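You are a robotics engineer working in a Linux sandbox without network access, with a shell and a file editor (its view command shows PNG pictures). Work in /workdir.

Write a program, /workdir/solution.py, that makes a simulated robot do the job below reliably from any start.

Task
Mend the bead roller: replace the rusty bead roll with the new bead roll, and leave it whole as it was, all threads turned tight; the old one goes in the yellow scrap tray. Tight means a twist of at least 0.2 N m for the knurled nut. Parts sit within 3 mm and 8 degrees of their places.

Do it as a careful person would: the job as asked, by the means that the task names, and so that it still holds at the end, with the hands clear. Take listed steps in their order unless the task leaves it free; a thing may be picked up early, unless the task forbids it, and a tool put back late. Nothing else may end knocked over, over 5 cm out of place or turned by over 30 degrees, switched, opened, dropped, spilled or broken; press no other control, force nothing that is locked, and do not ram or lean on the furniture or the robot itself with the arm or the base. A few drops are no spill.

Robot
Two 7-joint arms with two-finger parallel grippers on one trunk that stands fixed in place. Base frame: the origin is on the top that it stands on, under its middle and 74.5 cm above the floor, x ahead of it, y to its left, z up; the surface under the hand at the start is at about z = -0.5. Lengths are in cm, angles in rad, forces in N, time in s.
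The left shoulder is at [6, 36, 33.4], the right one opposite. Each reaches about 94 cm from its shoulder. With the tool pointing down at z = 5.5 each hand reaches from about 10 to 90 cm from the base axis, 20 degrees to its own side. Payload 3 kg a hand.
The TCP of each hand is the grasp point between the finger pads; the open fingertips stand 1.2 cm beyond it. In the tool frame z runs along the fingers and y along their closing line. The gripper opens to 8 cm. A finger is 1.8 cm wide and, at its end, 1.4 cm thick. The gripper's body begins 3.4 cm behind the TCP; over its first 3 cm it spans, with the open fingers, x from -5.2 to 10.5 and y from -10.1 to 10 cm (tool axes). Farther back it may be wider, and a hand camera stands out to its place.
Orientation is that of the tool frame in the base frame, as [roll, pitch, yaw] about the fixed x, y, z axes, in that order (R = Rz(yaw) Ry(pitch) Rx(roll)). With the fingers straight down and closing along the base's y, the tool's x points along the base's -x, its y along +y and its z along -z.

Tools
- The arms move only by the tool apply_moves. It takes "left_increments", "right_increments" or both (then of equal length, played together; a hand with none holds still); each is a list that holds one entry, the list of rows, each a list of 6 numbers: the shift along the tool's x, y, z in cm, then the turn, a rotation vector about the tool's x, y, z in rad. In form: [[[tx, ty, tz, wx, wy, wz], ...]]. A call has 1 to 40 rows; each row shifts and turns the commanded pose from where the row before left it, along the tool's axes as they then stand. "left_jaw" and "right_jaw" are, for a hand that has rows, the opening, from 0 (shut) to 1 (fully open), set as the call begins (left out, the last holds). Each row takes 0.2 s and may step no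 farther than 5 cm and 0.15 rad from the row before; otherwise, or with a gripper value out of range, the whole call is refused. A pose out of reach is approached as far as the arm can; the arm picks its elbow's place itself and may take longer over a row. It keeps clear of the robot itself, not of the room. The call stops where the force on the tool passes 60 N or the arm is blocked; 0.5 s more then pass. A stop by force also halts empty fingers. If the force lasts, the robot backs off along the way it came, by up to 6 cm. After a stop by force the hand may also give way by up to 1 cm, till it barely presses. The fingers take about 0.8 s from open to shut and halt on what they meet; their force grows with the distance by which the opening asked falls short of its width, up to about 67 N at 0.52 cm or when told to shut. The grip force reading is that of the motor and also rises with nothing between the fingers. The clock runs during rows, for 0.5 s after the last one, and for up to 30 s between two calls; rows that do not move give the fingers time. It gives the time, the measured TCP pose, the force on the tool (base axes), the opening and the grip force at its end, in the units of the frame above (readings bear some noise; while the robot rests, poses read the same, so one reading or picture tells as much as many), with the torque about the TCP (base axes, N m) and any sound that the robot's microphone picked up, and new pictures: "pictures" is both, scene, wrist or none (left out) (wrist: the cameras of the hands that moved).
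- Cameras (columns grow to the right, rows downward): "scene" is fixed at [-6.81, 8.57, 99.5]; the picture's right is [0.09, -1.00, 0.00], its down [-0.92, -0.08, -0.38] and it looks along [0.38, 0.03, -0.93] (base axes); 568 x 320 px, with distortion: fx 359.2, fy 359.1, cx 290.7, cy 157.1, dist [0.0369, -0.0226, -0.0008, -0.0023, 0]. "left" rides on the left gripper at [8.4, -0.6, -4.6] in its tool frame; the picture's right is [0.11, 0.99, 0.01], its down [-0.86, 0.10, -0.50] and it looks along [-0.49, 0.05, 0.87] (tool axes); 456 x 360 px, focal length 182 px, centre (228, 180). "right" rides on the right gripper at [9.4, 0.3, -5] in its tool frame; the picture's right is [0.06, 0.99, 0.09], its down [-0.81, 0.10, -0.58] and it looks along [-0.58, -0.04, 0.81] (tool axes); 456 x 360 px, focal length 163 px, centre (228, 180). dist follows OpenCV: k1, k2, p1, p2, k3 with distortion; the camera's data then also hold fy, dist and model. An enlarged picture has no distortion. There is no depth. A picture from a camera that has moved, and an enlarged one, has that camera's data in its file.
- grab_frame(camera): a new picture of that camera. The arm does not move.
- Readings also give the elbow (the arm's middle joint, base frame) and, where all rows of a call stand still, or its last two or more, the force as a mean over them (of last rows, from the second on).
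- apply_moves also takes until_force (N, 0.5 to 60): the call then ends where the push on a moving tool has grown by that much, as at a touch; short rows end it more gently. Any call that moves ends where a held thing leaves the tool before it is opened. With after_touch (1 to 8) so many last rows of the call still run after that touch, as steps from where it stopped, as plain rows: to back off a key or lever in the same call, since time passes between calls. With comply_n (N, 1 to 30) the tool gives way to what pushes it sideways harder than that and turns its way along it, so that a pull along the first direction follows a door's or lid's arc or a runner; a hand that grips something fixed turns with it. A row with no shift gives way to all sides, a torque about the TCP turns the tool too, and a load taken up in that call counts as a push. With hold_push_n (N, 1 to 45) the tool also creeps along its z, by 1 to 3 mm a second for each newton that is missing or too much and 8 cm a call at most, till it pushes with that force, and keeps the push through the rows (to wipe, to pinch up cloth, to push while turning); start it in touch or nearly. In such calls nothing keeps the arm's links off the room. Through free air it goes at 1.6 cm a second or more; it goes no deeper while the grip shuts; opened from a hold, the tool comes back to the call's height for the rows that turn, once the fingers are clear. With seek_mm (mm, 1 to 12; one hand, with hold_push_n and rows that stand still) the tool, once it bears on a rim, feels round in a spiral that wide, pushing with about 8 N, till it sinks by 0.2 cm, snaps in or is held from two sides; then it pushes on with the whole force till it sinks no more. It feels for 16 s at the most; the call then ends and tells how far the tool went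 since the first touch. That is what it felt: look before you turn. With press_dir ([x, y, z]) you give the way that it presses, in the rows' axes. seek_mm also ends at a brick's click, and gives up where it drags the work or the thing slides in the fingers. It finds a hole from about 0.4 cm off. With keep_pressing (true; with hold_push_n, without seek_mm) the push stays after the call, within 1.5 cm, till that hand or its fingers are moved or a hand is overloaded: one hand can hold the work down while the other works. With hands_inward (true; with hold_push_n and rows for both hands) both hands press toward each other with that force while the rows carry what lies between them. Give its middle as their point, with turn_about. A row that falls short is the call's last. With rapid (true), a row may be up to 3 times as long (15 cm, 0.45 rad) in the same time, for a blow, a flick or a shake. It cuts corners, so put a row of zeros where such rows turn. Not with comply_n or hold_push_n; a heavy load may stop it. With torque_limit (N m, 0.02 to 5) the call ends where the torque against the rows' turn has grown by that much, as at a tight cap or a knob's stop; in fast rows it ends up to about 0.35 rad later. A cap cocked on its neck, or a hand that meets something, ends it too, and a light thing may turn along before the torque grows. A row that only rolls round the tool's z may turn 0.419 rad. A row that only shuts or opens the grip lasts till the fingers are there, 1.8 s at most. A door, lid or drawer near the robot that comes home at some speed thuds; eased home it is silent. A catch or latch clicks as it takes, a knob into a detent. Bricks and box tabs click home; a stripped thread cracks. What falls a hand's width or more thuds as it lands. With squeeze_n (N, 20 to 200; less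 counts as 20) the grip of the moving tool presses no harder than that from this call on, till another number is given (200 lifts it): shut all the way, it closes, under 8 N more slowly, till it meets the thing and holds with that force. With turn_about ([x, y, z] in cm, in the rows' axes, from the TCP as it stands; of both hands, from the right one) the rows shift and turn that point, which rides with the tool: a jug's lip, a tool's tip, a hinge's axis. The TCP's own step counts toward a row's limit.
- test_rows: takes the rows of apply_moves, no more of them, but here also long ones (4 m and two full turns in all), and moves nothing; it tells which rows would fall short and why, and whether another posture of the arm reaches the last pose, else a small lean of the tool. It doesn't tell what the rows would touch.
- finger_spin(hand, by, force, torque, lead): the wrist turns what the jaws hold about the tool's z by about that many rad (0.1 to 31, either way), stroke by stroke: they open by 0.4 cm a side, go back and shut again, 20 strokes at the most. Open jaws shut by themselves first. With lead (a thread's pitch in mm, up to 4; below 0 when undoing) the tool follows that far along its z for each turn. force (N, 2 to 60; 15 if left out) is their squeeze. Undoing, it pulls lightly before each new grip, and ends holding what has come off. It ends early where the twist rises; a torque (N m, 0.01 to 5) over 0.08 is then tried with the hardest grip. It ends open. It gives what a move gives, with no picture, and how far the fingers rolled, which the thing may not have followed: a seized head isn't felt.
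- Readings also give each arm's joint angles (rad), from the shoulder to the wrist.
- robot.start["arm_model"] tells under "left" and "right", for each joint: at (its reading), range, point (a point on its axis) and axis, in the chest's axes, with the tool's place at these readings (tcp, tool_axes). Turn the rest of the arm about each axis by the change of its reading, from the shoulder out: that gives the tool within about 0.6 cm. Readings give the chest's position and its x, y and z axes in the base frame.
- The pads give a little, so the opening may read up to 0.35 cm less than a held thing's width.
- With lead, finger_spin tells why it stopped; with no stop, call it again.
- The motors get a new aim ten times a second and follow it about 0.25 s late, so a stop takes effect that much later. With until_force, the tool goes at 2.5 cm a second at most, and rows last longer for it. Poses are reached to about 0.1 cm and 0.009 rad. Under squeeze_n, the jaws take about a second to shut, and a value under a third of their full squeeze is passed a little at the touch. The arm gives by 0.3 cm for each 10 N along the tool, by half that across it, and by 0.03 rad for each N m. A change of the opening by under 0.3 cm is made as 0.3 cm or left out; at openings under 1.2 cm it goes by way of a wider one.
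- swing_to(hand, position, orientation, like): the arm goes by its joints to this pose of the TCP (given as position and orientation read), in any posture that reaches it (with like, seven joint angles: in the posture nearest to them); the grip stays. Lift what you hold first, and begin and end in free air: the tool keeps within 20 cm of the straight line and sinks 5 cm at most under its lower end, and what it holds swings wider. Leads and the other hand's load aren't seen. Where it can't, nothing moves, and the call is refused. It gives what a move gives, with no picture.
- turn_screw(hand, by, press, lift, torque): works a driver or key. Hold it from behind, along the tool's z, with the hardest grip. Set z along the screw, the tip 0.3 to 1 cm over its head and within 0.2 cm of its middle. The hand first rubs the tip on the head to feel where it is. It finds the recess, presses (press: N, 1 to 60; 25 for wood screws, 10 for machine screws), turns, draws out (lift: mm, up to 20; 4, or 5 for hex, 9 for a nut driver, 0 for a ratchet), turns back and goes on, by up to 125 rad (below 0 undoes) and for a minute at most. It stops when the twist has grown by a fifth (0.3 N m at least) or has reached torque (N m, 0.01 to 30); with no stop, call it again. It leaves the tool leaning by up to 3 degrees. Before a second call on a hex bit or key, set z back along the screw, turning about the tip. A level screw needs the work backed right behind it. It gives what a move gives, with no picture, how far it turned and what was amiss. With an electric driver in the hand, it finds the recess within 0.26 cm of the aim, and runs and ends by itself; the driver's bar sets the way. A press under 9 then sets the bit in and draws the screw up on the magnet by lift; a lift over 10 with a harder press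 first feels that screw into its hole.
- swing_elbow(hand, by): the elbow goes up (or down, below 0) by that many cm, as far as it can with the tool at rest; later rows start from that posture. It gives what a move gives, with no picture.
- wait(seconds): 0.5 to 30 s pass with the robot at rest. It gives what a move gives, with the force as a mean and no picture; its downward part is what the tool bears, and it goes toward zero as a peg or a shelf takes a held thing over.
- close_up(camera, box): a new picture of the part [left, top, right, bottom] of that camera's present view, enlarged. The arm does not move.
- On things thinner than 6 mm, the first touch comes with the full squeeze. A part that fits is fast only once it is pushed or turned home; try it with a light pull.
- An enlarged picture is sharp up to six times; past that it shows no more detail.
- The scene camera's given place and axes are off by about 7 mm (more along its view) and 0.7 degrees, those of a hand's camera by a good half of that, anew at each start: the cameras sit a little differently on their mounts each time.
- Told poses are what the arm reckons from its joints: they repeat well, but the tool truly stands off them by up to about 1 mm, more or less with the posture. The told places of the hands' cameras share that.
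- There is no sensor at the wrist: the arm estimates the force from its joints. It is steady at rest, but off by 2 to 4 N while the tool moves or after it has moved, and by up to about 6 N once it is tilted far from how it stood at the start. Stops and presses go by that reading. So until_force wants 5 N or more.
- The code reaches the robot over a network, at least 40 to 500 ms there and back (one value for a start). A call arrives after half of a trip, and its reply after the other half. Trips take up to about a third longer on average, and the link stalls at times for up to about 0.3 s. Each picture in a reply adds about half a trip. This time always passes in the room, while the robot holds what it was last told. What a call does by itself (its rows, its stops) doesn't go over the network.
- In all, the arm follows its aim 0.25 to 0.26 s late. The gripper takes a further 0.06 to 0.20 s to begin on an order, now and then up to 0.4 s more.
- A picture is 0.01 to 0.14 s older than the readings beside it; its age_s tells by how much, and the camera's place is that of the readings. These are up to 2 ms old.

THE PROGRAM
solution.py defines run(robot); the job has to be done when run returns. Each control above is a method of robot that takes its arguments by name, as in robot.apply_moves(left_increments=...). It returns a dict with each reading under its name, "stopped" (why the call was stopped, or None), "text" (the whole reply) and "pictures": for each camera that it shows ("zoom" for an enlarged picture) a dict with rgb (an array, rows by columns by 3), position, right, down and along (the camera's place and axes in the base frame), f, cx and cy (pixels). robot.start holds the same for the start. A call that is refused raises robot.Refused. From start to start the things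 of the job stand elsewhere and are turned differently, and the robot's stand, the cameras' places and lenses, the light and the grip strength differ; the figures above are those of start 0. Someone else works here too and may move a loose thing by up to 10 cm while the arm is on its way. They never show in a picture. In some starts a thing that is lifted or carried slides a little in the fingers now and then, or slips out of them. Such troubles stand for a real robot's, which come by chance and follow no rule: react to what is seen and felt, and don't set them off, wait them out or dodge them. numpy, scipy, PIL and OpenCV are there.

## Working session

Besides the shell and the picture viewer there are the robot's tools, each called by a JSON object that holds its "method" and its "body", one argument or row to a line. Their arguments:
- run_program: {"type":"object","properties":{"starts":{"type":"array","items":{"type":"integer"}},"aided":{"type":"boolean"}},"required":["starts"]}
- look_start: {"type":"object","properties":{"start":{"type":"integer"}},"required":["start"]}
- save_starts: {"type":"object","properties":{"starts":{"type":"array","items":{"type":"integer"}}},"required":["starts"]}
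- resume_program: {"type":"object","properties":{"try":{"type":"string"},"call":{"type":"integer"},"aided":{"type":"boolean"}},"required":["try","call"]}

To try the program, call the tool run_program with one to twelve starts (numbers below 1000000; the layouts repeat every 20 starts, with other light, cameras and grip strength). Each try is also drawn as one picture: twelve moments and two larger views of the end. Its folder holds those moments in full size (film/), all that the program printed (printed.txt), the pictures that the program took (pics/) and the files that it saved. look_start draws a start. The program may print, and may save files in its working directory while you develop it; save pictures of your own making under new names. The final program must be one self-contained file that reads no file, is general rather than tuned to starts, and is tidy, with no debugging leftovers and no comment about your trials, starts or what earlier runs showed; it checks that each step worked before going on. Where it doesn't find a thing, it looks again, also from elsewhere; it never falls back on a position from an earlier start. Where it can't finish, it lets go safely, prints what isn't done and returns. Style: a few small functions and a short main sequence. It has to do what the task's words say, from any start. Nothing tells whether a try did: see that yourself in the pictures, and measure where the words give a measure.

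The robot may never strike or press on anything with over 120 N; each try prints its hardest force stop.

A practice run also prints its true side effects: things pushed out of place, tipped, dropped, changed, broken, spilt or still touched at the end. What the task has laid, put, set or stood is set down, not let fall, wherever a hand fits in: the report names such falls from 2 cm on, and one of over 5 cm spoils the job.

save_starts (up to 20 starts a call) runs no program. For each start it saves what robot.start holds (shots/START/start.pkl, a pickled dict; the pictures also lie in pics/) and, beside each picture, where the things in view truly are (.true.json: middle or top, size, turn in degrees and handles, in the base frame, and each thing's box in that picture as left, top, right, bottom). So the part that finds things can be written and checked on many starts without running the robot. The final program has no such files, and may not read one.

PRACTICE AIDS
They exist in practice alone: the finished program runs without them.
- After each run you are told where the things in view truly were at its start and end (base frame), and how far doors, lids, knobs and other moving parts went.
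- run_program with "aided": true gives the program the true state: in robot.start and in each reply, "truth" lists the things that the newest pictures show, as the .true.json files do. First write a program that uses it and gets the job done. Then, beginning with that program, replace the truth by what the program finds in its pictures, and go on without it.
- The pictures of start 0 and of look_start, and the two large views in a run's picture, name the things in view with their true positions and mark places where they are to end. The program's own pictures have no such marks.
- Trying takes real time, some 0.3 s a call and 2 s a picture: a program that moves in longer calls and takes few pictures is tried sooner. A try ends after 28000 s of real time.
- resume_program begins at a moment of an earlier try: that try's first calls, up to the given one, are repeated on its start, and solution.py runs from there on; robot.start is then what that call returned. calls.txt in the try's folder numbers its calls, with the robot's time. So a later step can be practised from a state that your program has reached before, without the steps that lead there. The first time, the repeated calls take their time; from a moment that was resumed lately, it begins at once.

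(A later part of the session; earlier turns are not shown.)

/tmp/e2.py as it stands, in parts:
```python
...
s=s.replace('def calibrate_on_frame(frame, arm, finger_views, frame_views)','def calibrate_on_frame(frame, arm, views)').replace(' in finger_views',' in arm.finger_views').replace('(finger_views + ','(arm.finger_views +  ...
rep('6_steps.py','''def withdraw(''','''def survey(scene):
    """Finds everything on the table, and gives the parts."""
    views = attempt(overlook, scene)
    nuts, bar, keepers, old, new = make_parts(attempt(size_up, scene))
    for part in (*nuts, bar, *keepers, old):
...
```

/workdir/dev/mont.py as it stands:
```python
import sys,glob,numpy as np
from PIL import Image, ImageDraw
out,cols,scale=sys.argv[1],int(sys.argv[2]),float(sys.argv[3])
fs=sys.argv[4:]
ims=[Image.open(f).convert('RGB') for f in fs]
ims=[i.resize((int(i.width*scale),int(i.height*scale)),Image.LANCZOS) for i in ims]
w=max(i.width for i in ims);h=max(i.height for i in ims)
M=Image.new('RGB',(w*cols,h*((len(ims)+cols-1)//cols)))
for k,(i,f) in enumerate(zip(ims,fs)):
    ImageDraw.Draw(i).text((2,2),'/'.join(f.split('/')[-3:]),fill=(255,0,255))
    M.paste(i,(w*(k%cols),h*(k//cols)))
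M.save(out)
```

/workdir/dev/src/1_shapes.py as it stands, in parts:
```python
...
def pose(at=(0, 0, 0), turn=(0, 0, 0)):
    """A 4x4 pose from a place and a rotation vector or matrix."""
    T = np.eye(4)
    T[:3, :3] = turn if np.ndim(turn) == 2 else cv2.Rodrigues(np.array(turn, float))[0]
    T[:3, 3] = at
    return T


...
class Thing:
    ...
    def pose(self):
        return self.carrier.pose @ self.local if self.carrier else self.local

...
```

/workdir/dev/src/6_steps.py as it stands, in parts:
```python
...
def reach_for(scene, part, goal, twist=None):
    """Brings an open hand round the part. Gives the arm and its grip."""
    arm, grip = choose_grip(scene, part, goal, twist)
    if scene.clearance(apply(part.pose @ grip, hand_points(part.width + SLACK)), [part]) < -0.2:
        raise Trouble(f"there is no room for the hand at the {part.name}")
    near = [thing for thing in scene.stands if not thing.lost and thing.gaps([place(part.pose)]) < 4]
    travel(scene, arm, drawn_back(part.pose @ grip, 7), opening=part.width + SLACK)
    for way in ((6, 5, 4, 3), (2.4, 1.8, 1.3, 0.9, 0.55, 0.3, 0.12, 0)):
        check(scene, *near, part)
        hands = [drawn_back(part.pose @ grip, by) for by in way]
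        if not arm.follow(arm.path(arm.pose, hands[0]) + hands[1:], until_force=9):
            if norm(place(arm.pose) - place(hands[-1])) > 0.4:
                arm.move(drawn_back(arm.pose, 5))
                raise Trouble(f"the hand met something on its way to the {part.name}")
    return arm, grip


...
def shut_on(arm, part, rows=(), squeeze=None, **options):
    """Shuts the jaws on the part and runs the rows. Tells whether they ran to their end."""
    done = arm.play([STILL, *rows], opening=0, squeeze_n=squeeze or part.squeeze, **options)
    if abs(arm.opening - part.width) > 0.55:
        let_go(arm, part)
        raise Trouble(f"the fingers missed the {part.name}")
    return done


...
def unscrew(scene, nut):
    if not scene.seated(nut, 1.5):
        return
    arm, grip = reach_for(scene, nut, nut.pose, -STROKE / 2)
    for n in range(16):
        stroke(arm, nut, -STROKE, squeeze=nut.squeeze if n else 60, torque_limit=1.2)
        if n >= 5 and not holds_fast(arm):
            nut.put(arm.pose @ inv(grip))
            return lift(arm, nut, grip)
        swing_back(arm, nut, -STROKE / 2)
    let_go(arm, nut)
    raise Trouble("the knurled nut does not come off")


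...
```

```bash
cd /workdir && cat > dev/lg.py <<'EOF'
"""lg.py RUN from to : compact log lines;  lg.py RUN t [before after]: around troubles"""
import sys,re
L=open('/workdir/runs/%s/log.txt'%sys.argv[1]).read().split('\n')
def short(l,q='q' in sys.argv):
    if not q: l=re.sub(r' q \[.*?\]','',l)
    l=re.sub(r'stopped in row (\d+) \(\w+ hand\): ',r'STOP\1 ',l).replace('the force on the tool changed by as much as was asked','touch')
    l=re.sub(r'; the commanded pose.*','',l).replace('apply_ ','').replace("'",'').replace('until_force','uf').replace('squeeze_n','sq').replace('right_','').replace('left_','').replace('torque_limit','tl')
    return re.sub(r' +',' ',l).replace('[ ','[').replace(' ]',']')[:210]
if sys.argv[2]=='t':
    b,a=int(sys.argv[3]),int(sys.argv[4]); keep=set(); n=0
    for i,l in enumerate(L):
        if 'TROUBLE' in l and n<int((sys.argv+[99])[5]): keep|=set(range(max(0,i-b),min(len(L),i+a+1))); n+=1
    for i in sorted(keep): print(('' if i-1 in keep else '--\n')+short(L[i]))
else:
    for l in L:
        w=l.split()
        if len(w)>1 and w[1].isdigit() and int(sys.argv[2])<=int(w[1])<=int(sys.argv[3]): print(short(l))
EOF
for s in 5 6 10; do echo "=== $s"; python3 dev/lg.py 018_start$s t 9 7 $([ $s = 5 ] && echo 4 || echo 2); done
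```

```text
=== 5
--
 101.4 45 . r 10 {sq: 25, tl: 1.2, jaw: 0.0} [20.5 18.09 11.69] F [-3.4 -1.1 0.2] Mz -0.03 w 2.74 
 101.4 45 > holds_fast right
 102.3 46 . r 1 [20.55 18.13 11.98] F [-0.1 0.6 -2.] Mz -0.02 w 2.74 
 102.3 46 = holds_fast 0
 102.3 46 > lift right knurled nut
 103.7 47 . r 3 {uf: 15} [20.59 18.1 13.26] F [0.4 0.9 -2.8] Mz -0.17 w 2.74 
 103.7 47 > lay_aside knurled nut
 103.7 47 > set_down right
 107.2 48 . r 9 [38.98 23.96 12.32] F [-0.7 1.1 -0.6] Mz 0.08 w 0.0 STOP7 the held thing left the tool
 107.2 48 !! TROUBLE the knurled nut slipped out of the fingers
 107.2 48 > find knurled nut
 108.6 49 . r 3 [39.02 23.91 24.33] F [0.9 1.4 -0.4] Mz 0.06 w 0.0 
 108.6 51 m011 knurled nut NO - sc [0. 0.4] d [0. 0. 0.] [0.0, 0.0, -0.0] ERR [-10.73 -14.13 -9.66] yaw -88 tilt 0/0 0.1s
 108.6 52 m012 knurled nut NO - sc [0.43 0.43] d [0. 0. 0.] [0.0, 0.0, 0.0] ERR [-0.24 0.54 -0.66] yaw 21 tilt 90/0 0.1s
 108.6 53 m013 knurled nut NO - sc [0. 1.] d [0. 0. 0.] [0.0, 0.0, -0.0] ERR [-12.73 5.87 -9.66] yaw 13 tilt 0/0 0.0s
 108.6 54 m014 knurled nut NO - sc [0. 1.] d [0. 0. 0.] [0.0, 0.0, -0.0] ERR [-8.73 -5.13 -9.66] yaw -16 tilt 0/0 0.0s
 117.3 55 . r 28 [53.99 -11.96 35.98] F [0.9 2.3 -0.3] Mz 0.1 w 0.0 
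--
 390.5 211 > fit bridge bar
 390.5 211 > reach_for bridge bar
 390.5 211 grip right [54.05 -20.98 1.11] in part [0. 0. 1.45] lean 0.01 twist -0.04 strain 0.00 clear 0.72 0.0s
 395.9 212 . r 14 {jaw: 0.5} [54.09 -21.12 8.06] F [-0.5 0.8 -0.5] Mz -0.08 w 4.07 
 395.9 213 m074 bridge bar NO - sc [0.11 0.02] d [0. 0. 0.] [-0.0, 0.0, -0.0] ERR [-5.85 1.22 -0.06] yaw 0 tilt 0/1 0.1s
 395.9 213 m075 bridge bar NO - sc [0.12 0.02] d [0. 0. 0.] [-0.0, 0.0, -0.0] ERR [-5.85 1.22 -0.06] yaw 0 tilt 0/1 0.0s
 395.9 213 > find bridge bar
 397.8 214 . r 3 [54.02 -21.05 20.1] F [2.3 1.6 -0.5] Mz -0.07 w 4.07 
 397.8 216 m076 bridge bar OK - sc [0.75 0.99] d [-0.08 -0.23 -0.19] [-0.0, 0.016, -0.012] ERR [0.02 -0.04 -0.12] yaw -0 tilt 0/1 0.1s
 397.8 216 !! TROUBLE the bridge bar was not where it had been
 397.8 216 > fit bridge bar
 397.8 216 > reach_for bridge bar
 397.8 216 grip right [59.91 -22.25 1.05] in part [0. 0. 1.45] lean 0.02 twist 0.01 strain 0.00 clear 0.65 0.0s
 400.5 217 . r 4 {jaw: 0.5} [59.87 -22.4 8.11] F [1.3 1.3 -0.7] Mz 0.21 w 4.07 
 400.5 218 m077 bridge bar OK - sc [1. 1.] d [-0.03 0.02 0.] [-0.0, 0.002, -0.003] ERR [-0.01 -0.02 -0.12] yaw -0 tilt 0/1 0.1s
 403.3 219 . r 4 {uf: 9} [59.85 -22.23 4.03] F [0.3 0.6 -1.1] Mz -0.06 w 4.07 
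 403.3 220 m078 bridge bar OK - sc [0.99 1.] d [0.01 -0.03 0.02] [-0.0, 0.004, -0.001] ERR [-0. -0.05 -0.1] yaw -0 tilt 0/1 0.1s
 406.2 221 . r 8 {uf: 9} [59.94 -22.29 1.14] F [0.4 1.5 -0.9] Mz -0.22 w 4.07 
 407.5 222 . r 1 {sq: 40, jaw: 0.0} [59.93 -22.27 1.01] F [1.8 1.5 -0.6] Mz 0.05 w 2.79 
 407.5 222 > lift right bridge bar
 409.1 223 . r 4 {uf: 15} [59.95 -22.27 3.05] F [2.3 2. -1.4] Mz -0.02 w 0.0 STOP4 the held thing left the tool
 409.1 223 !! TROUBLE the bridge bar slipped out of the fingers
 409.1 223 > find bridge bar
 410.5 224 . r 3 [59.95 -22.3 14.99] F [0.8 0.9 -3.] Mz -0.15 w 0.0 
 410.5 226 m079 bridge bar OK - sc [1. 1.] d [-0.2 -0.09 -0.15] [-0.0, 0.014, 0.008] ERR [0. 0. -0.08] yaw -1 tilt 0/1 0.1s
 410.5 226 > fit bridge bar
 410.5 226 > reach_for bridge bar
 410.5 226 grip right [59.79 -22.11 1.09] in part [0. 0. 1.45] lean 0.01 twist -0.01 strain 0.00 clear 0.69 0.0s
 412.6 227 . r 2 {jaw: 0.5} [59.72 -22.27 8.04] F [0.5 0.6 0.5] Mz -0.01 w 4.0 
 412.6 228 m080 bridge bar OK - sc [1. 1.] d [-0.02 -0.01 -0.03] [0.0, -0.002, 0.0] ERR [-0.02 -0. -0.11] yaw -1 tilt 0/1 0.1s
 415.4 229 . r 4 {uf: 9} [59.76 -22.09 4.09] F [2.5 0.7 -0.2] Mz 0.1 w 4.0 
 415.4 230 m081 bridge bar OK - sc [1. 1.] d [0.01 -0.01 0.01] [0.0, -0.003, 0.001] ERR [-0.01 -0.01 -0.1] yaw -1 tilt 0/1 0.1s
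 418.3 231 . r 8 {uf: 9} [59.82 -22.12 1.12] F [0.9 1.1 -0.1] Mz -0.06 w 4.0 
 419.6 232 . r 1 {sq: 40, jaw: 0.0} [59.82 -22.11 1.13] F [1.5 1.2 -0.1] Mz -0.05 w 2.76 
 419.6 232 > lift right bridge bar
 421.2 233 . r 4 {uf: 15} [59.84 -22.12 3.05] F [-0.8 2. -5.9] Mz 0.08 w 2.76 
 421.2 233 > guide_in right bridge bar
 430.0 234 . r 30 [24.64 7.58 14.51] F [2.5 2.3 -0.8] Mz 0.07 w 0.0 STOP29 the held thing left the tool
 430.0 234 !! TROUBLE the bridge bar slipped out of the fingers
 430.0 234 > find bridge bar
 431.7 235 . r 3 [24.64 7.61 26.55] F [1.1 1.2 -2.4] Mz 0.02 w 0.0 
 431.7 237 m082 bridge bar OK - sc [0.63 0.8] d [-0.1 0.14 -0.06] [-0.0, 0.019, 0.008] ERR [3.42 1.08 -0.6] yaw -0 tilt 4/1 0.1s
 431.7 237 > fit bridge bar
 431.7 237 > reach_for bridge bar
 431.7 237 grip right [37.63 17.39 1.17] in part [0. 0. 1.45] lean 0.02 twist -1.49 strain 0.00 clear 0.77 0.0s
 441.3 238 . r 31 {jaw: 0.5} [37.85 17.33 8.23] F [1.1 0.6 -0.8] Mz 0.17 w 4.0 
=== 6
--
 253.0 120 . r 4 {uf: 9} [36.46 6.28 11.77] F [0.3 -0.3 0.7] Mz -0.03 w 4.06 
 253.0 121 m025 bead roller OK - sc [0.88 0.84] d [-0.01 0.01 -0.02] [0.0, 0.0, 0.001] ERR [-0.03 0.12 0.01] yaw -0 tilt 0/0 0.1s
 253.0 122 m026 keeper OK bead sc [1. 1.] d [-0.01 -0. -0.01] [0.001, -0.002, -0.007] ERR [-0.04 0.08 -0.02] yaw -0 tilt 0/0 0.1s
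 255.8 123 . r 8 {uf: 9} [36.51 6.27 8.82] F [0.4 -0.8 0.5] Mz -0.01 w 4.06 
 257.9 124 . r 1 {sq: 25, jaw: 0.0} [36.51 6.27 8.82] F [0.3 -0.5 0.3] Mz -0.01 w 2.65 
 257.9 124 > lift right keeper
 259.2 125 . r 3 {uf: 15} [36.51 6.25 10.26] F [-0.2 -0.2 -1.4] Mz -0.07 w 2.65 
 259.2 125 > set_down right
 262.1 126 . r 25 [36.51 6.25 21.3] F [0.3 -1. -1.5] Mz -0.08 w 1.17 STOP3 the held thing left the tool
 262.1 126 !! TROUBLE the keeper slipped out of the fingers
 262.1 126 > find keeper
 263.3 127 . r 3 [36.53 6.27 30.02] F [0.1 1.2 -1.3] Mz -0.16 w 0.0 
 263.3 129 m027 keeper OK - sc [0.6 0.96] d [-0.05 0.45 0.03] [0.0, -0.003, 0.042] ERR [0.05 0.85 -0.77] yaw 2 tilt 106/0 0.1s
 263.3 129 > lay_aside keeper
 263.3 129 > reach_for keeper
 263.3 129 grip right [36.75 7.74 8.86] in part [0. 0. 2.58] lean 0.00 twist -0.25 strain 0.00 clear 0.45 0.0s
 265.5 130 . r 4 {jaw: 0.49} [36.67 7.65 15.83] F [0.7 0.1 0.9] Mz 0.22 w 3.9 
--
 397.0 206 m062 bead roller OK - sc [0.89 1.] d [0.01 -0. 0.01] [0.0, 0.0, 0.0] ERR [0. 0.09 -0.01] yaw -0 tilt 0/0 0.1s
 397.0 207 m063 keeper OK right sc [0.66 1.] d [0.04 0. -0.02] [-0.0, -0.0, -0.0] ERR [-0. 0.35 -0.29] yaw 2 tilt 97/0 0.1s
 398.4 208 . r 1 [36.46 6.61 10.07] F [0.4 0.2 0.6] Mz 0.1 w 2.65 
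 398.4 209 m064 bead roller OK - sc [0.88 1.] d [-0.01 -0.01 -0.] [0.0, 0.0, -0.0] ERR [-0.01 0.08 -0.01] yaw -0 tilt 0/0 0.1s
 398.4 209 > lower right
 400.4 210 . r 13 {uf: 6} [36.67 6.53 9.34] F [0.9 1.2 1.9] Mz 0.13 w 2.65 STOP6 touch
 400.4 210 = lower 0.676
 400.4 210 = guide_in 0.676
 401.9 211 . r 4 [36.6 6.53 11.34] F [0.1 1. -1.2] Mz -0.16 w 2.65 
 401.9 211 !! TROUBLE the keeper has not gone home
 401.9 211 > fit keeper
 401.9 211 > guide_in right keeper
 403.7 212 . r 5 [36.52 6.55 13.07] F [1. 0.8 0.2] Mz 0.05 w 2.65 
 403.7 213 m065 bead roller OK - sc [0.92 0.95] d [0. 0. 0.] [0.0, 0.0, -0.0] ERR [-0.01 0.08 -0.01] yaw -0 tilt 0/0 0.1s
 403.7 214 m066 keeper OK right sc [0.67 1.] d [0.01 0. -0.01] [-0.0, 0.0, -0.0] ERR [0.05 0.31 -0.27] yaw 2 tilt 96/0 0.1s
 405.5 215 . r 3 [36.51 6.63 10.87] F [0.8 -0.9 0.6] Mz 0.08 w 2.65 
 405.5 216 m067 bead roller OK - sc [0.9 1.] d [0. 0.01 0.01] [0.0, 0.0, 0.001] ERR [-0.01 0.09 0.] yaw -0 tilt 0/0 0.1s
=== 10
--
 301.4 154 . l 4 {uf: 9} [34.46 11.38 8.98] F [-0.7 -1.2 2.] Mz 0.04 w 4.09 
 301.4 155 m040 bead roller OK - sc [0.91 0.64] d [0. -0.02 0.02] [0.0, 0.0, 0.0] ERR [0. 0.01 -0.01] yaw -0 tilt 0/0 0.1s
 301.4 155 m041 rusty roll OK bead sc [0.83 0.94] d [0.01 -0. 0.03] [0.0, 0.0, -0.002] ERR [0.04 -0.01 -0.05] yaw -0 tilt 11/0 0.0s
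 304.2 156 . l 8 {uf: 9} [34.49 11.23 6.07] F [-0.3 0.2 1.6] Mz 0.15 w 4.09 
 305.9 157 . l 1 {sq: 40, jaw: 0.0} [34.46 11.27 6.06] F [0.4 1.2 2.6] Mz 0.03 w 2.88 
 305.9 157 > lift left rusty roll
 307.9 158 . l 6 {uf: 15} [34.42 11.24 8.85] F [0.2 0.1 -2.7] Mz -0.08 w 2.88 
 307.9 158 > set_down left scrap tray
 309.6 159 . l 13 [33.3 7. 15.45] F [0.6 0.6 2.2] Mz 0.05 w 0.59 STOP4 the held thing left the tool
 309.6 159 !! TROUBLE the rusty roll slipped out of the fingers
 309.6 159 > find rusty roll
 311.1 160 . l 3 [33.29 7.01 27.48] F [-0.3 0.5 0.1] Mz -0.2 w 0.0 
 311.1 162 m042 rusty roll OK - sc [0.9 0.95] d [0.07 0.02 0.06] [0.0, -0.006, -0.002] ERR [0.07 0.03 -0.02] yaw -0 tilt 11/0 0.1s
 311.1 162 > scrap rusty roll
 311.1 162 > reach_for rusty roll
 311.1 162 grip left [34.51 11.34 6.07] in part [1.52 0. 0.28] lean 0.01 twist -0.82 strain 0.00 clear 1.20 2.6s
 316.2 163 . l 5 {jaw: 0.52} [34.51 11.33 13.04] F [0.6 0.4 0.5] Mz 0.16 w 4.12 
--
 381.4 195 m061 keeper OK - sc [0.99 1.] d [0.16 -0.04 0.01] [-0.0, -0.003, 0.004] ERR [0.1 -0.02 -0.08] yaw 0 tilt 0/0 0.1s
 384.3 196 . r 4 {uf: 9} [57.28 -18.01 5.49] F [1. -0.2 0.8] Mz 0.1 w 3.75 
 384.3 198 m062 keeper OK - sc [1. 1.] d [-0.06 0.01 0.04] [0.0, -0.002, -0.002] ERR [0.04 -0.02 -0.04] yaw 0 tilt 0/0 0.1s
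 387.4 199 . r 8 {uf: 9} [57.18 -18.02 2.5] F [1.3 -0.7 0.] Mz 0.15 w 3.75 
 389.1 200 . r 1 {sq: 25, jaw: 0.0} [57.22 -18.06 2.51] F [1.1 0. 0.1] Mz 0.03 w 2.54 
 389.1 200 > lift right keeper
 390.6 201 . r 3 {uf: 15} [57.26 -18.02 3.9] F [0.9 -2. -1.7] Mz -0.04 w 2.54 
 390.6 201 > guide_in right keeper
 394.3 202 . r 21 [56.11 -17.28 27.93] F [1.1 -0.9 0.] Mz 0.11 w 0.93 STOP7 the held thing left the tool
 394.3 202 !! TROUBLE the keeper slipped out of the fingers
 394.3 202 > find keeper
 395.2 203 . r 1 [56.14 -17.29 29.97] F [1.3 -1.4 -1.3] Mz -0.07 w 0.0 
 395.2 205 m063 keeper NO - sc [0.29 0.93] d [0. 0. 0.] [0.0, 0.0, 0.0] ERR [-2.53 -1.06 0.16] yaw -31 tilt 90/0 0.1s
 395.2 206 m064 keeper OK - sc [0.4 0.89] d [-0.1 0.09 0.04] [0.0, -0.013, -0.04] ERR [0.04 0.03 0.19] yaw -79 tilt 90/1 0.1s
 395.2 206 > fit keeper
 395.2 206 > reach_for keeper
 395.2 206 grip right [45.76 -13.57 2.53] in part [0. 0. 2.54] lean 0.01 twist 1.93 strain 0.00 clear 0.27 0.0s
```

```bash
cd /workdir && for s in 014_start1 014_start2 014_start3 018_start0 018_start5 018_start6 018_start7 018_start8 018_start9 018_start10; do echo -n "$s: "; python3 - $s <<'EOF'
import re,sys,numpy as np
out=[]
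for l in open('/workdir/runs/%s/log.txt'%sys.argv[1]):
    m=re.search(r'm\d+ (.*?) (OK|NO) (right|left) +sc \[(.*?)\] d \[(.*?)\] \[(.*?)\]',l)
    if m:
        d=np.array(m.group(5).split(),float); r=np.array(m.group(6).split(','),float)
        if abs(d).max()>0.17 or abs(r).max()>0.03 or m.group(2)=='NO': out.append('%s:%s %s(%.2f,%.2f,r%.2f)'%(l.split()[1],m.group(1)[-6:],m.group(2),d[0],d[2],r[1]))
    if 'left the tool' in l: out.append('%s:OUT'%l.split()[1])
print(' '.join(out))
EOF
done; python3 dev/lg.py 018_start5 238 262 | grep -v "bead roller" | head -50
```

```text
014_start1: 
014_start2: 98:ed nut OK(-0.01,0.19,r-0.00) 174:w roll OK(-0.02,-0.07,r-0.04)
014_start3: 70:ed nut OK(0.13,0.19,r-0.01)
018_start0: 62:ed nut OK(-0.09,0.19,r-0.00)
018_start5: 48:OUT 181:keeper OK(0.04,0.30,r0.01) 205:keeper OK(-0.07,0.21,r-0.00) 223:OUT 234:OUT
018_start6: 58:ed nut OK(0.03,0.18,r-0.00) 112:ge bar OK(-0.01,0.26,r-0.00) 126:OUT 141:keeper OK(-0.04,-0.14,r-0.13) 185:w roll OK(0.05,-0.08,r-0.03) 204:keeper OK(0.01,-0.17,r-0.09) 264:keeper OK(0.10,0.12,r0.04) 266:OUT
018_start7: 
018_start8: 137:keeper OK(0.01,0.34,r0.02) 164:w roll OK(-0.04,0.12,r0.04) 204:keeper OK(0.12,-0.03,r-0.04)
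018_start9: 66:ed nut OK(0.11,0.21,r-0.00)
018_start10: 159:OUT 202:OUT 218:keeper OK(0.12,-0.06,r0.06) 268:keeper OK(-0.00,0.24,r-0.01)
 441.3 238 . r 31 {jaw: 0.5} [37.85 17.33 8.23] F [1.1 0.6 -0.8] Mz 0.17 w 4.0 
 441.3 239 m083 bridge bar OK - sc [0.6 0.85] d [-0.04 0.08 0.05] [0.0, 0.047, -0.009] ERR [3.39 1.17 -0.54] yaw -1 tilt 4/4 0.1s
 444.1 240 . r 4 {uf: 9} [37.79 17.55 4.2] F [0.1 0.6 -0.7] Mz 0.08 w 4.0 
 444.1 241 m084 bridge bar OK - sc [0.59 0.87] d [0. 0. 0.1] [0.0, 0.019, 0.001] ERR [3.4 1.17 -0.45] yaw -0 tilt 4/5 0.1s
 446.9 242 . r 8 {uf: 9} [37.71 17.57 1.35] F [1.9 0.3 0.2] Mz 0.25 w 4.0 
 448.3 243 . r 1 {sq: 40, jaw: 0.0} [37.7 17.58 1.36] F [1.8 0.8 0.3] Mz 0.28 w 2.79 
 448.3 243 > lift right bridge bar
 449.8 244 . r 4 {uf: 15} [37.73 17.54 3.38] F [0.6 -0.8 -4.1] Mz -0.08 w 2.79 
 449.8 244 > guide_in right bridge bar
 454.6 245 . r 15 [23.05 10.96 14.98] F [3.7 1.1 -2.] Mz -0.18 w 2.79 
 454.6 246 m086 bridge bar OK right sc [0.57 1.] d [-0.01 -0. -0.14] [0.0, -0.006, 0.01] ERR [-1.35 3.44 -0.02] yaw -0 tilt 1/0 0.0s
 456.4 247 . r 3 [23.08 11.08 12.57] F [1.6 -0.7 -3.2] Mz 0.24 w 2.79 
 456.4 248 m088 bridge bar OK right sc [0.57 1.] d [-0.05 -0.01 -0.07] [-0.001, -0.021, -0.002] ERR [-1.33 3.43 0.04] yaw 0 tilt 1/1 0.0s
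 457.9 249 . r 1 [23.06 11.11 11.77] F [0. 0.8 -3.7] Mz 0.0 w 2.79 
 457.9 250 > lower right
 459.9 251 . r 15 {uf: 6} [23.09 10.98 11.21] F [1.1 -0.1 -2.4] Mz -0.01 w 2.79 STOP4 touch
 459.9 251 = lower 1.406
 459.9 251 = guide_in 1.406
 461.7 252 . r 5 [23.15 11.03 13.72] F [1.3 0. -3.5] Mz -0.09 w 2.79 
 461.7 252 !! TROUBLE the bridge bar has not gone home
 461.7 252 > fit bridge bar
 461.7 252 > guide_in right bridge bar
 462.9 253 . r 1 [22.99 11.08 14.77] F [1.9 -0.1 -3.8] Mz -0.01 w 2.79 
 462.9 254 m091 bridge bar OK right sc [0.6 1.] d [-0.02 0. 0.05] [0.001, 0.021, 0.002] ERR [-1.34 3.47 -0.08] yaw 0 tilt 1/1 0.0s
 464.8 255 . r 3 [23.19 11.03 12.69] F [1.8 1.2 -2.5] Mz 0.21 w 2.79 
 464.8 256 m093 bridge bar OK right sc [0.57 1.] d [-0.08 -0.01 -0.06] [-0.001, -0.019, -0.004] ERR [-1.33 3.52 -0.01] yaw 0 tilt 0/1 0.0s
 466.3 257 . r 1 [23.21 10.97 11.73] F [1.7 0.4 -1.6] Mz 0.05 w 2.79 
 466.3 258 > lower right
 468.6 259 . r 15 {uf: 6} [23.09 10.93 11.19] F [2. 1.4 -4.2] Mz 0.14 w 2.79 STOP5 touch
 468.6 259 = lower 1.407
 468.6 259 = guide_in 1.407
 470.3 260 . r 5 [23.03 10.86 13.64] F [0.4 0. -4.4] Mz -0.13 w 2.79 
 470.3 260 !! TROUBLE the bridge bar has not gone home
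 470.3 260 > fit bridge bar
 470.3 260 > guide_in right bridge bar
 471.6 261 . r 1 [23.17 10.95 14.75] F [1.5 0.6 -5.1] Mz -0.03 w 2.79 
 471.6 262 m096 bridge bar OK right sc [0.57 1.] d [0.04 0. 0.04] [0.0, 0.027, 0.001] ERR [-1.25 3.58 -0.16] yaw 0 tilt 2/2 0.0s
```

View /workdir/runs/018_start5/film.png

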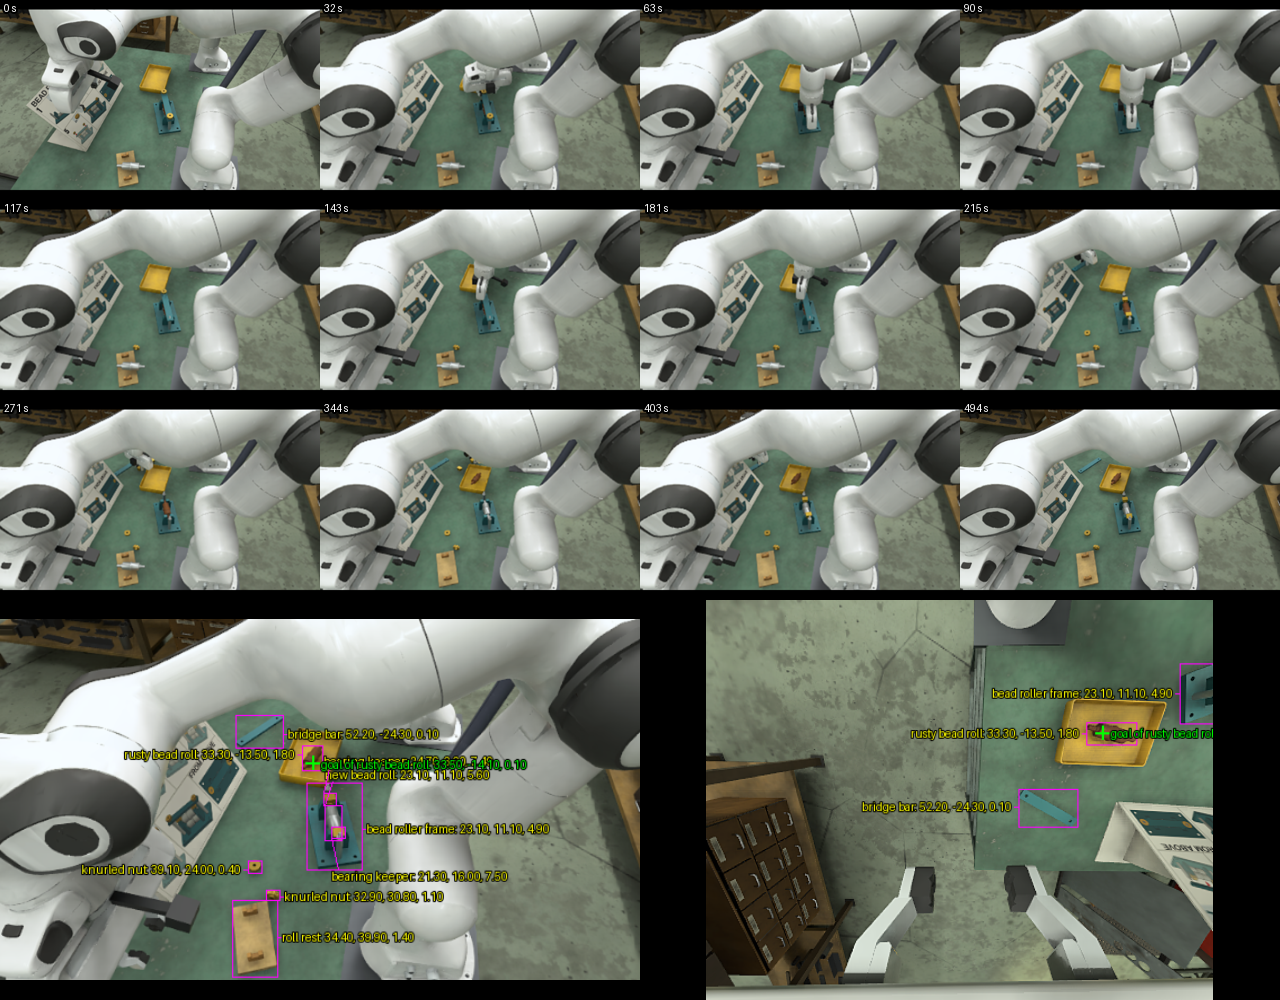

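```bash
cd /workdir && echo == 8; python3 dev/lg.py 018_start8 t 12 3 2; echo == 9;  python3 dev/lg.py 018_start9 t 9 1 1 q; echo == 7; python3 dev/lg.py 018_start7 t 10 0 1 q; echo == 0; python3 dev/lg.py 018_start0 t 10 0 1 | grep -v "roll rest"
```

```text
== 8
--
 515.9 274 . r 10 {jaw: 0.5} [30.39 14.46 11.11] F [0.3 0.8 -0.8] Mz 0.15 w 4.05 
 519.1 275 . r 10 {sq: 20, tl: 0.3, jaw: 0.0} [30.45 14.46 11.09] F [-0.6 1.3 1.1] Mz -0.03 w 2.83 STOP10 the torque grew by the amount asked
 521.5 276 . r 8 {jaw: 0.5} [30.47 14.47 11.12] F [0.4 1.1 -0.1] Mz 0.05 w 4.02 
 550.6 277 . finger r 0 {by: 4, lead: 1.25, torque: 0.45, force: 50} [30.47 14.49 11.16] F [1.1 0.8 -0.6] Mz 0.15 w 4.3 3.997
 579.3 278 . finger r 0 {by: 4, lead: 1.25, torque: 0.45, force: 50} [30.71 14.86 11.12] F [0.1 0.5 0.] Mz 0.04 w 4.31 3.997
 619.8 279 . finger r 0 {by: 4, lead: 1.25, torque: 0.45, force: 50} [30.43 14.21 11.06] F [0.7 1.5 -0.5] Mz 0.18 w 4.4 the twist at the wrist rose to the torque asked for 3.473
 621.2 280 . r 3 {jaw: 0.5} [30.4 14.16 15.07] F [-1.1 0.6 0.3] Mz 0.04 w 4.0 
 621.2 281 m091 bead roller NO - sc [0.18 0.62] d [0. 0. 0.] [0.0, 0.0, -0.0] ERR [-3.36 4.23 -0.02] yaw -39 tilt 0/0 0.1s
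 621.2 281 m092 bead roller NO - sc [0.17 0.62] d [0. 0. 0.] [0.0, 0.0, -0.0] ERR [-3.36 4.23 -0.02] yaw -39 tilt 0/0 0.1s
 621.2 281 > find bead roller
 622.8 282 . r 3 [30.36 14.13 27.06] F [-1.1 1.5 -0.7] Mz 0.01 w 4.0 
 622.8 284 m093 bead roller OK - sc [0.43 0.72] d [-0. -0.14 -0.12] [-0.0, 0.011, -0.014] ERR [1.42 2.51 -0.09] yaw -0 tilt 0/1 0.1s
 622.8 284 !! TROUBLE the bead roller was not where it had been
 622.8 284 > tighten knurled nut
 622.8 284 > reach_for knurled nut
 622.8 284 grip right [31.78 16.77 11.01] in part [0. 0. 1.55] lean 0.01 twist 1.79 strain 0.00 clear 0.43 0.1s
 628.0 285 . r 19 {jaw: 0.5} [31.87 16.94 18.07] F [0.4 0.1 -0.4] Mz 0.1 w 4.0 
 628.0 286 m094 bead roller OK - sc [0.39 0.8] d [0.02 -0.11 -0.] [0.0, 0.0, -0.0] ERR [1.45 2.39 -0.09] yaw -0 tilt 0/1 0.1s
 628.0 287 m095 knurled nut NO bead sc [0.23 0.05] d [0. 0. 0.] [0.0, -0.0, 0.0] ERR [1.4 2.44 -0.16] yaw -26 tilt 0/1 0.0s
 628.0 287 m096 knurled nut NO bead sc [0.27 0.06] d [0. 0. 0.] [0.0, -0.0, 0.0] ERR [1.4 2.44 -0.16] yaw -26 tilt 0/1 0.1s
 628.0 287 > find knurled nut
 629.9 288 . r 4 [31.91 16.95 30.06] F [0.6 0.6 -0.8] Mz -0.01 w 4.0 
 629.9 290 m097 knurled nut NO - sc [0. 1.] d [0. 0. 0.] [0.0, 0.0, 0.0] ERR [-3.88 -2.85 -8.75] yaw 67 tilt 0/0 0.1s
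 629.9 291 m098 knurled nut NO - sc [0. 1.] d [0. 0. 0.] [0.0, 0.0, 0.0] ERR [11.06 19.86 -0.] yaw 40 tilt 0/0 0.0s
 629.9 292 m099 knurled nut OK - sc [0.42 0.92] d [-0.38 -0.1 0.02] [0.0, -0.004, 0.002] ERR [-2.62 10.8 0.01] yaw 31 tilt 0/0 0.0s
 629.9 292 !! TROUBLE the knurled nut was not where it had been
 629.9 292 > tighten knurled nut
 629.9 292 > reach_for knurled nut
 629.9 292 grip right [36.28 -25.1 1.28] in part [0. 0. 1.55] lean 0.00 twist 0.51 strain 0.25 clear 0.96 0.0s
== 9
--
 577.8 292 . r 11 {jaw: 0.51} [35.46 26.13 11.29] F [0. -0.7 -1.9] Mz 0.32 w 4.0 q [-1.61 -0.76 2.67 1.63 0.42 0.86 -2.92] 
 581.2 293 . r 10 {sq: 20, tl: 0.3, jaw: 0.0} [35.52 26.22 11.26] F [2.4 2.1 -1.1] Mz 0.31 w 2.82 q [-1.27 -1.01 2.17 1.58 0.92 1.07 0.62] 
 584.2 294 . r 11 {jaw: 0.51} [35.45 26.2 11.19] F [0.1 0.1 -1.8] Mz 0.27 w 4.0 q [-1.61 -0.76 2.66 1.62 0.43 0.87 -2.94] 
 589.5 295 . r 10 {sq: 20, tl: 0.3, jaw: 0.0} [35.45 26.21 11.17] F [-1.1 -0.4 -1.9] Mz 0.32 w 2.94 q [-1.26 -1.02 2.17 1.58 0.93 1.07 0.61] 
 592.3 296 . r 10 {jaw: 0.51} [35.4 26.17 11.09] F [0.8 0.6 0.4] Mz 0.27 w 4.03 q [-1.66 -0.75 2.72 1.63 0.38 0.85 -2.89] 
 597.3 297 . r 10 {sq: 20, tl: 0.3, jaw: 0.0} [35.46 26.2 11.07] F [-0.1 1.5 -1.2] Mz 0.34 w 2.94 q [-1.27 -1.01 2.18 1.58 0.92 1.06 0.62] 
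 600.7 298 . r 10 {jaw: 0.51} [35.13 26.1 10.89] F [-4.5 -4.2 -1.] Mz -0.15 w 4.03 q [-1.66 -0.75 2.73 1.63 0.37 0.85 -2.88] 
 605.6 299 . r 10 {sq: 20, tl: 0.3, jaw: 0.0} [35.46 26.2 10.94] F [1.6 -0.8 0.1] Mz 0.29 w 0.1 q [-1.28 -1.01 2.19 1.58 0.91 1.06 0.63] 
 607.3 300 . r 3 {jaw: 0.51} [35.42 26.18 14.9] F [0.2 1.8 -1.5] Mz 0.14 w 4.1 q [-1.25 -0.95 2.14 1.58 0.87 1.11 0.64] 
 607.3 300 !! TROUBLE the fingers missed the knurled nut
 607.3 300 > tighten knurled nut
== 7
--
 298.7 159 grip right [27.89 41.45 3.21] in part [-2.31 0. 0.28] lean 0.14 twist 1.34 strain 1.24 clear 0.82 4.3s
 309.2 160 . r 20 {jaw: 0.53} [28.54 35.46 15.55] F [-0.8 0.1 0.7] Mz -0.21 w 4.28 q [0.66 1.11 1.03 1.27 -1.09 1.27 -1.52] right hand out of reach, approached as far as the arm can: row 17 (row 17: the arm wou
 309.2 161 m042 roll rest OK - sc [0.94 0.6] d [0.08 -0.02 -0.01] [0.0, 0.0, -0.005] ERR [-0.06 -0.04 0.07] yaw 0 tilt 0/0 0.1s
 309.2 161 m043 new roll OK - sc [0.81 1.] d [0.23 -0.12 -0.02] [0.0, 0.001, 0.024] ERR [0.02 0.02 0.13] yaw 0 tilt 11/0 0.0s
 311.2 162 . r 6 {uf: 9} [28.23 36.72 14.12] F [-1.9 2.5 -1.4] Mz 0.04 w 4.28 q [0.61 1.38 1.35 1.19 -1.46 1.46 -1.52] right hand out of reach, approached as far as the arm can: row 1 (row 1: the arm would meet
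 311.2 163 m044 roll rest OK - sc [0.97 0.5] d [-0. -0.04 -0.02] [0.0, 0.0, 0.001] ERR [-0.07 -0.08 0.05] yaw 0 tilt 0/0 0.1s
 311.2 163 m045 new roll OK - sc [0.74 1.] d [0.06 -0.02 -0.] [-0.0, -0.009, 0.0] ERR [0.08 0. 0.13] yaw 0 tilt 11/1 0.0s
 312.2 164 . r 10 {uf: 9} [28.24 36.72 14.14] F [-1.9 2.7 -1.3] Mz 0.03 w 4.28 q [0.61 1.38 1.35 1.19 -1.46 1.46 -1.52] right hand out of reach, approached as far as the arm can: row 1 (row 1: the arm would mee
 313.3 165 . r 1 {sq: 40, jaw: 0.0} [28.24 36.72 14.13] F [-2.1 2.6 -1.3] Mz 0.03 w 0.0 q [0.61 1.38 1.35 1.19 -1.46 1.46 -1.52] 
 314.7 166 . r 3 {jaw: 0.53} [28.26 36.73 14.21] F [-1. 1.7 -1.7] Mz 0.0 w 4.16 q [0.61 1.38 1.35 1.19 -1.46 1.46 -1.52] right hand out of reach, approached as far as the arm can: row 2 (row 2: the arm would me
 314.7 166 !! TROUBLE the fingers missed the new roll
== 0
--
 366.4 171 grip right [28.78 42.41 2.8] in part [-1.53 0. 0.27] lean 0.32 twist 1.65 strain 0.89 clear 0.32 4.4s
 379.6 172 . r 32 {jaw: 0.54} [27.79 38.28 36.04] F [2.4 -1.6 -0.2] Mz -0.01 w 4.38 right hand out of reach, approached as far as the arm can: row 25 (row 25: the arm would meet the other arm; short by 2.9 cm a
 379.6 173 m044 new roll OK - sc [0.42 0.96] d [0.02 0.08 -0.] [0.0, -0.001, -0.019] ERR [-0.04 -0.11 0.01] yaw -2 tilt 12/1 0.0s
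 384.6 174 . r 10 {uf: 9} [27.64 39.4 26.82] F [1.7 -0.6 0.8] Mz 0.02 w 4.38 right hand out of reach, approached as far as the arm can: row 3 (row 3: the arm would meet the other arm; short by 2.6 cm and 0.0 ra
 384.6 175 m046 new roll OK - sc [0.57 0.95] d [-0.06 0.14 0.] [-0.001, 0.004, 0.04] ERR [-0.1 0.04 0.01] yaw 0 tilt 12/1 0.0s
 386.1 176 . r 13 {uf: 9} [27.64 39.4 26.84] F [1.8 -0.7 0.8] Mz 0.03 w 4.38 right hand out of reach, approached as far as the arm can: row 1 (row 1: the arm would meet the other arm; short by 3.7 cm and 0.017 
 388.4 177 . r 1 {sq: 40, jaw: 0.0} [27.69 39.41 26.82] F [2.5 -0.9 0.8] Mz -0.01 w 0.0 
 390.4 178 . r 3 {jaw: 0.54} [26.57 38.76 30.63] F [3. 0.5 -1.7] Mz -0.04 w 4.35 
 390.4 178 !! TROUBLE the fingers missed the new roll
```

```bash
cd /workdir && grep -h "out of reach" runs/018_start*/log.txt | grep -o "(row.*" | sed 's/[0-9.]\+/N/g' | sort | uniq -c | cut -c1-200; for s in 9 8 0; do echo == $s; grep -E "> (unscrew|lay_aside|scrap|fit|start_thread|tighten)|apply_ r (8|1[0-9]) \{'until" runs/018_start$s/log.txt | sed -E "s/.*> ([a-z_]+) .*/\1/; s/.*until_force': [0-9]+\} \[ *(-?[0-9]+)[.0-9]* +(-?[0-9]+).*q \[ *([-0-9.]+) +([-0-9.]+) +([-0-9.]+).*/(\1,\2: \3 \4 \5)/" | tr '\n' ' '; echo; done; ls runs/018_start4/pics | grep png | head -14 | tr '\n' ' '; python3 dev/mont.py /tmp/a.png 4 0.9 $(ls runs/018_start4/pics/*.png | sed -n 4,11p)
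```

```text
      1 (row N: joint N, N at its end (N is at the shoulder); short by N cm and N rad)
     27 (row N: the arm would meet the other arm; short by N cm and N rad)
== 9
unscrew (35,26: 1.03 0.69 0.12) lay_aside (14,14: 0.63 0.72 0.67) unscrew (39,10: 0.78 0.41 0.17) lay_aside (44,-26: -0.29 0.44 0.35) lay_aside (37,18: -1.19 -0.93 2.12) (57,-27: -2.06 -0.82 2.33) lay_aside (36,23: -1.26 -0.99 2.19) (39,-35: -0.44 0.31 0.22) lay_aside (38,13: -1.35 -0.72 2.31) (66,-26: -2.25 -0.92 2.38) scrap (37,16: -1.35 -0.89 2.33) (29,-20: -0.31 0.31 0.67) fit fit (39,-35: -0.49 0.32 0.24) (36,23: -1.29 -0.96 2.24) fit (66,-27: -2.19 -0.96 2.31) (38,13: -1.25 -0.82 2.19) fit (57,-27: -2.2 -0.73 2.48) (37,18: -1.27 -0.84 2.22) start_thread (15,14: -1.07 -0.68 2.56) tighten (35,26: -1.5 -0.8 2.52) tighten tighten (39,27: -1.55 -0.9 2.49) start_thread (44,-27: -2.06 -0.53 2.51) tighten (40,11: 0.47 0.47 0.47) 
== 8
unscrew (30,14: 0.95 0.38 0.17) lay_aside (45,-26: -0.07 0.4 0.17) unscrew (15,8: -0.56 -0.44 2.) lay_aside (38,-35: -0.69 0.39 0.41) lay_aside (23,11: -1.01 -0.46 2.29) (57,-29: -0.45 0.64 0.47) lay_aside (27,13: -1.08 -0.61 2.27) (47,-36: -0.45 0.41 0.32) lay_aside (18,9: 0.35 0.42 0.86) (62,-23: -0.23 0.68 0.41) scrap (24,12: 0.41 0.58 0.72) (33,-13: 0.1 0.36 0.36) fit (27,44: 0.97 1.25 0.44) (25,12: 0.83 0.45 0.3) fit (48,-36: 0.1 0.38 -0.07) (27,13: 0.86 0.4 0.28) fit (63,-24: 0.08 0.64 0.11) (18,9: 0.62 0.33 0.62) fit (57,-29: -0.03 0.56 0.12) (23,11: 0.56 0.37 0.62) start_thread (45,-27: 0.14 0.39 0.04) tighten (30,14: 1.23 0.37 -0.1) tighten tighten tighten tighten tighten 
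== 0
unscrew (33,16: 0.81 0.47 0.29) lay_aside (39,-30: -1.17 0.72 0.98) unscrew (24,3: -0.26 0.52 1.28) lay_aside (51,-30: -1.06 0.92 1.) lay_aside (28,10: -1.35 -0.39 2.51) (50,-36: -0.88 0.65 0.7) lay_aside (31,14: -1.38 -0.55 2.5) (12,15: -1.07 -0.62 2.61) lay_aside (25,5: -1.04 -0.4 2.27) (42,-42: -0.6 0.35 0.25) scrap (27,8: -1.06 -0.7 2.21) (24,-14: 0.02 0.31 0.61) fit (27,39: 0.77 0.94 0.95) (27,39: 0.77 0.94 0.95) fit (28,42: 0.8 1.36 0.92) (28,42: 0.84 1.42 0.88) (27,8: 0.34 0.56 0.72) fit (12,14: 0.73 0.66 0.63) (31,14: 0.4 0.56 0.68) fit (42,-42: -0.33 0.33 0.06) (26,6: 0.29 0.36 0.76) fit (50,-36: -0.27 0.48 0.18) (28,10: 0.27 0.45 0.79) start_thread (38,-30: 0.03 0.35 -0.02) tighten (33,16: 1.08 0.44 0.02) start_thread (50,-30: 0.31 0.46 -0.12) tighten (24,3: 1.36 0.1 -0.22) 
000_left.png 000_right.png 000_scene.png 004_right.png 005_zoom.png 008_left.png 009_zoom.png 012_left.png 013_zoom.png 015_right.png 016_zoom.png 021_right.png 022_zoom.png 025_left.png 
```

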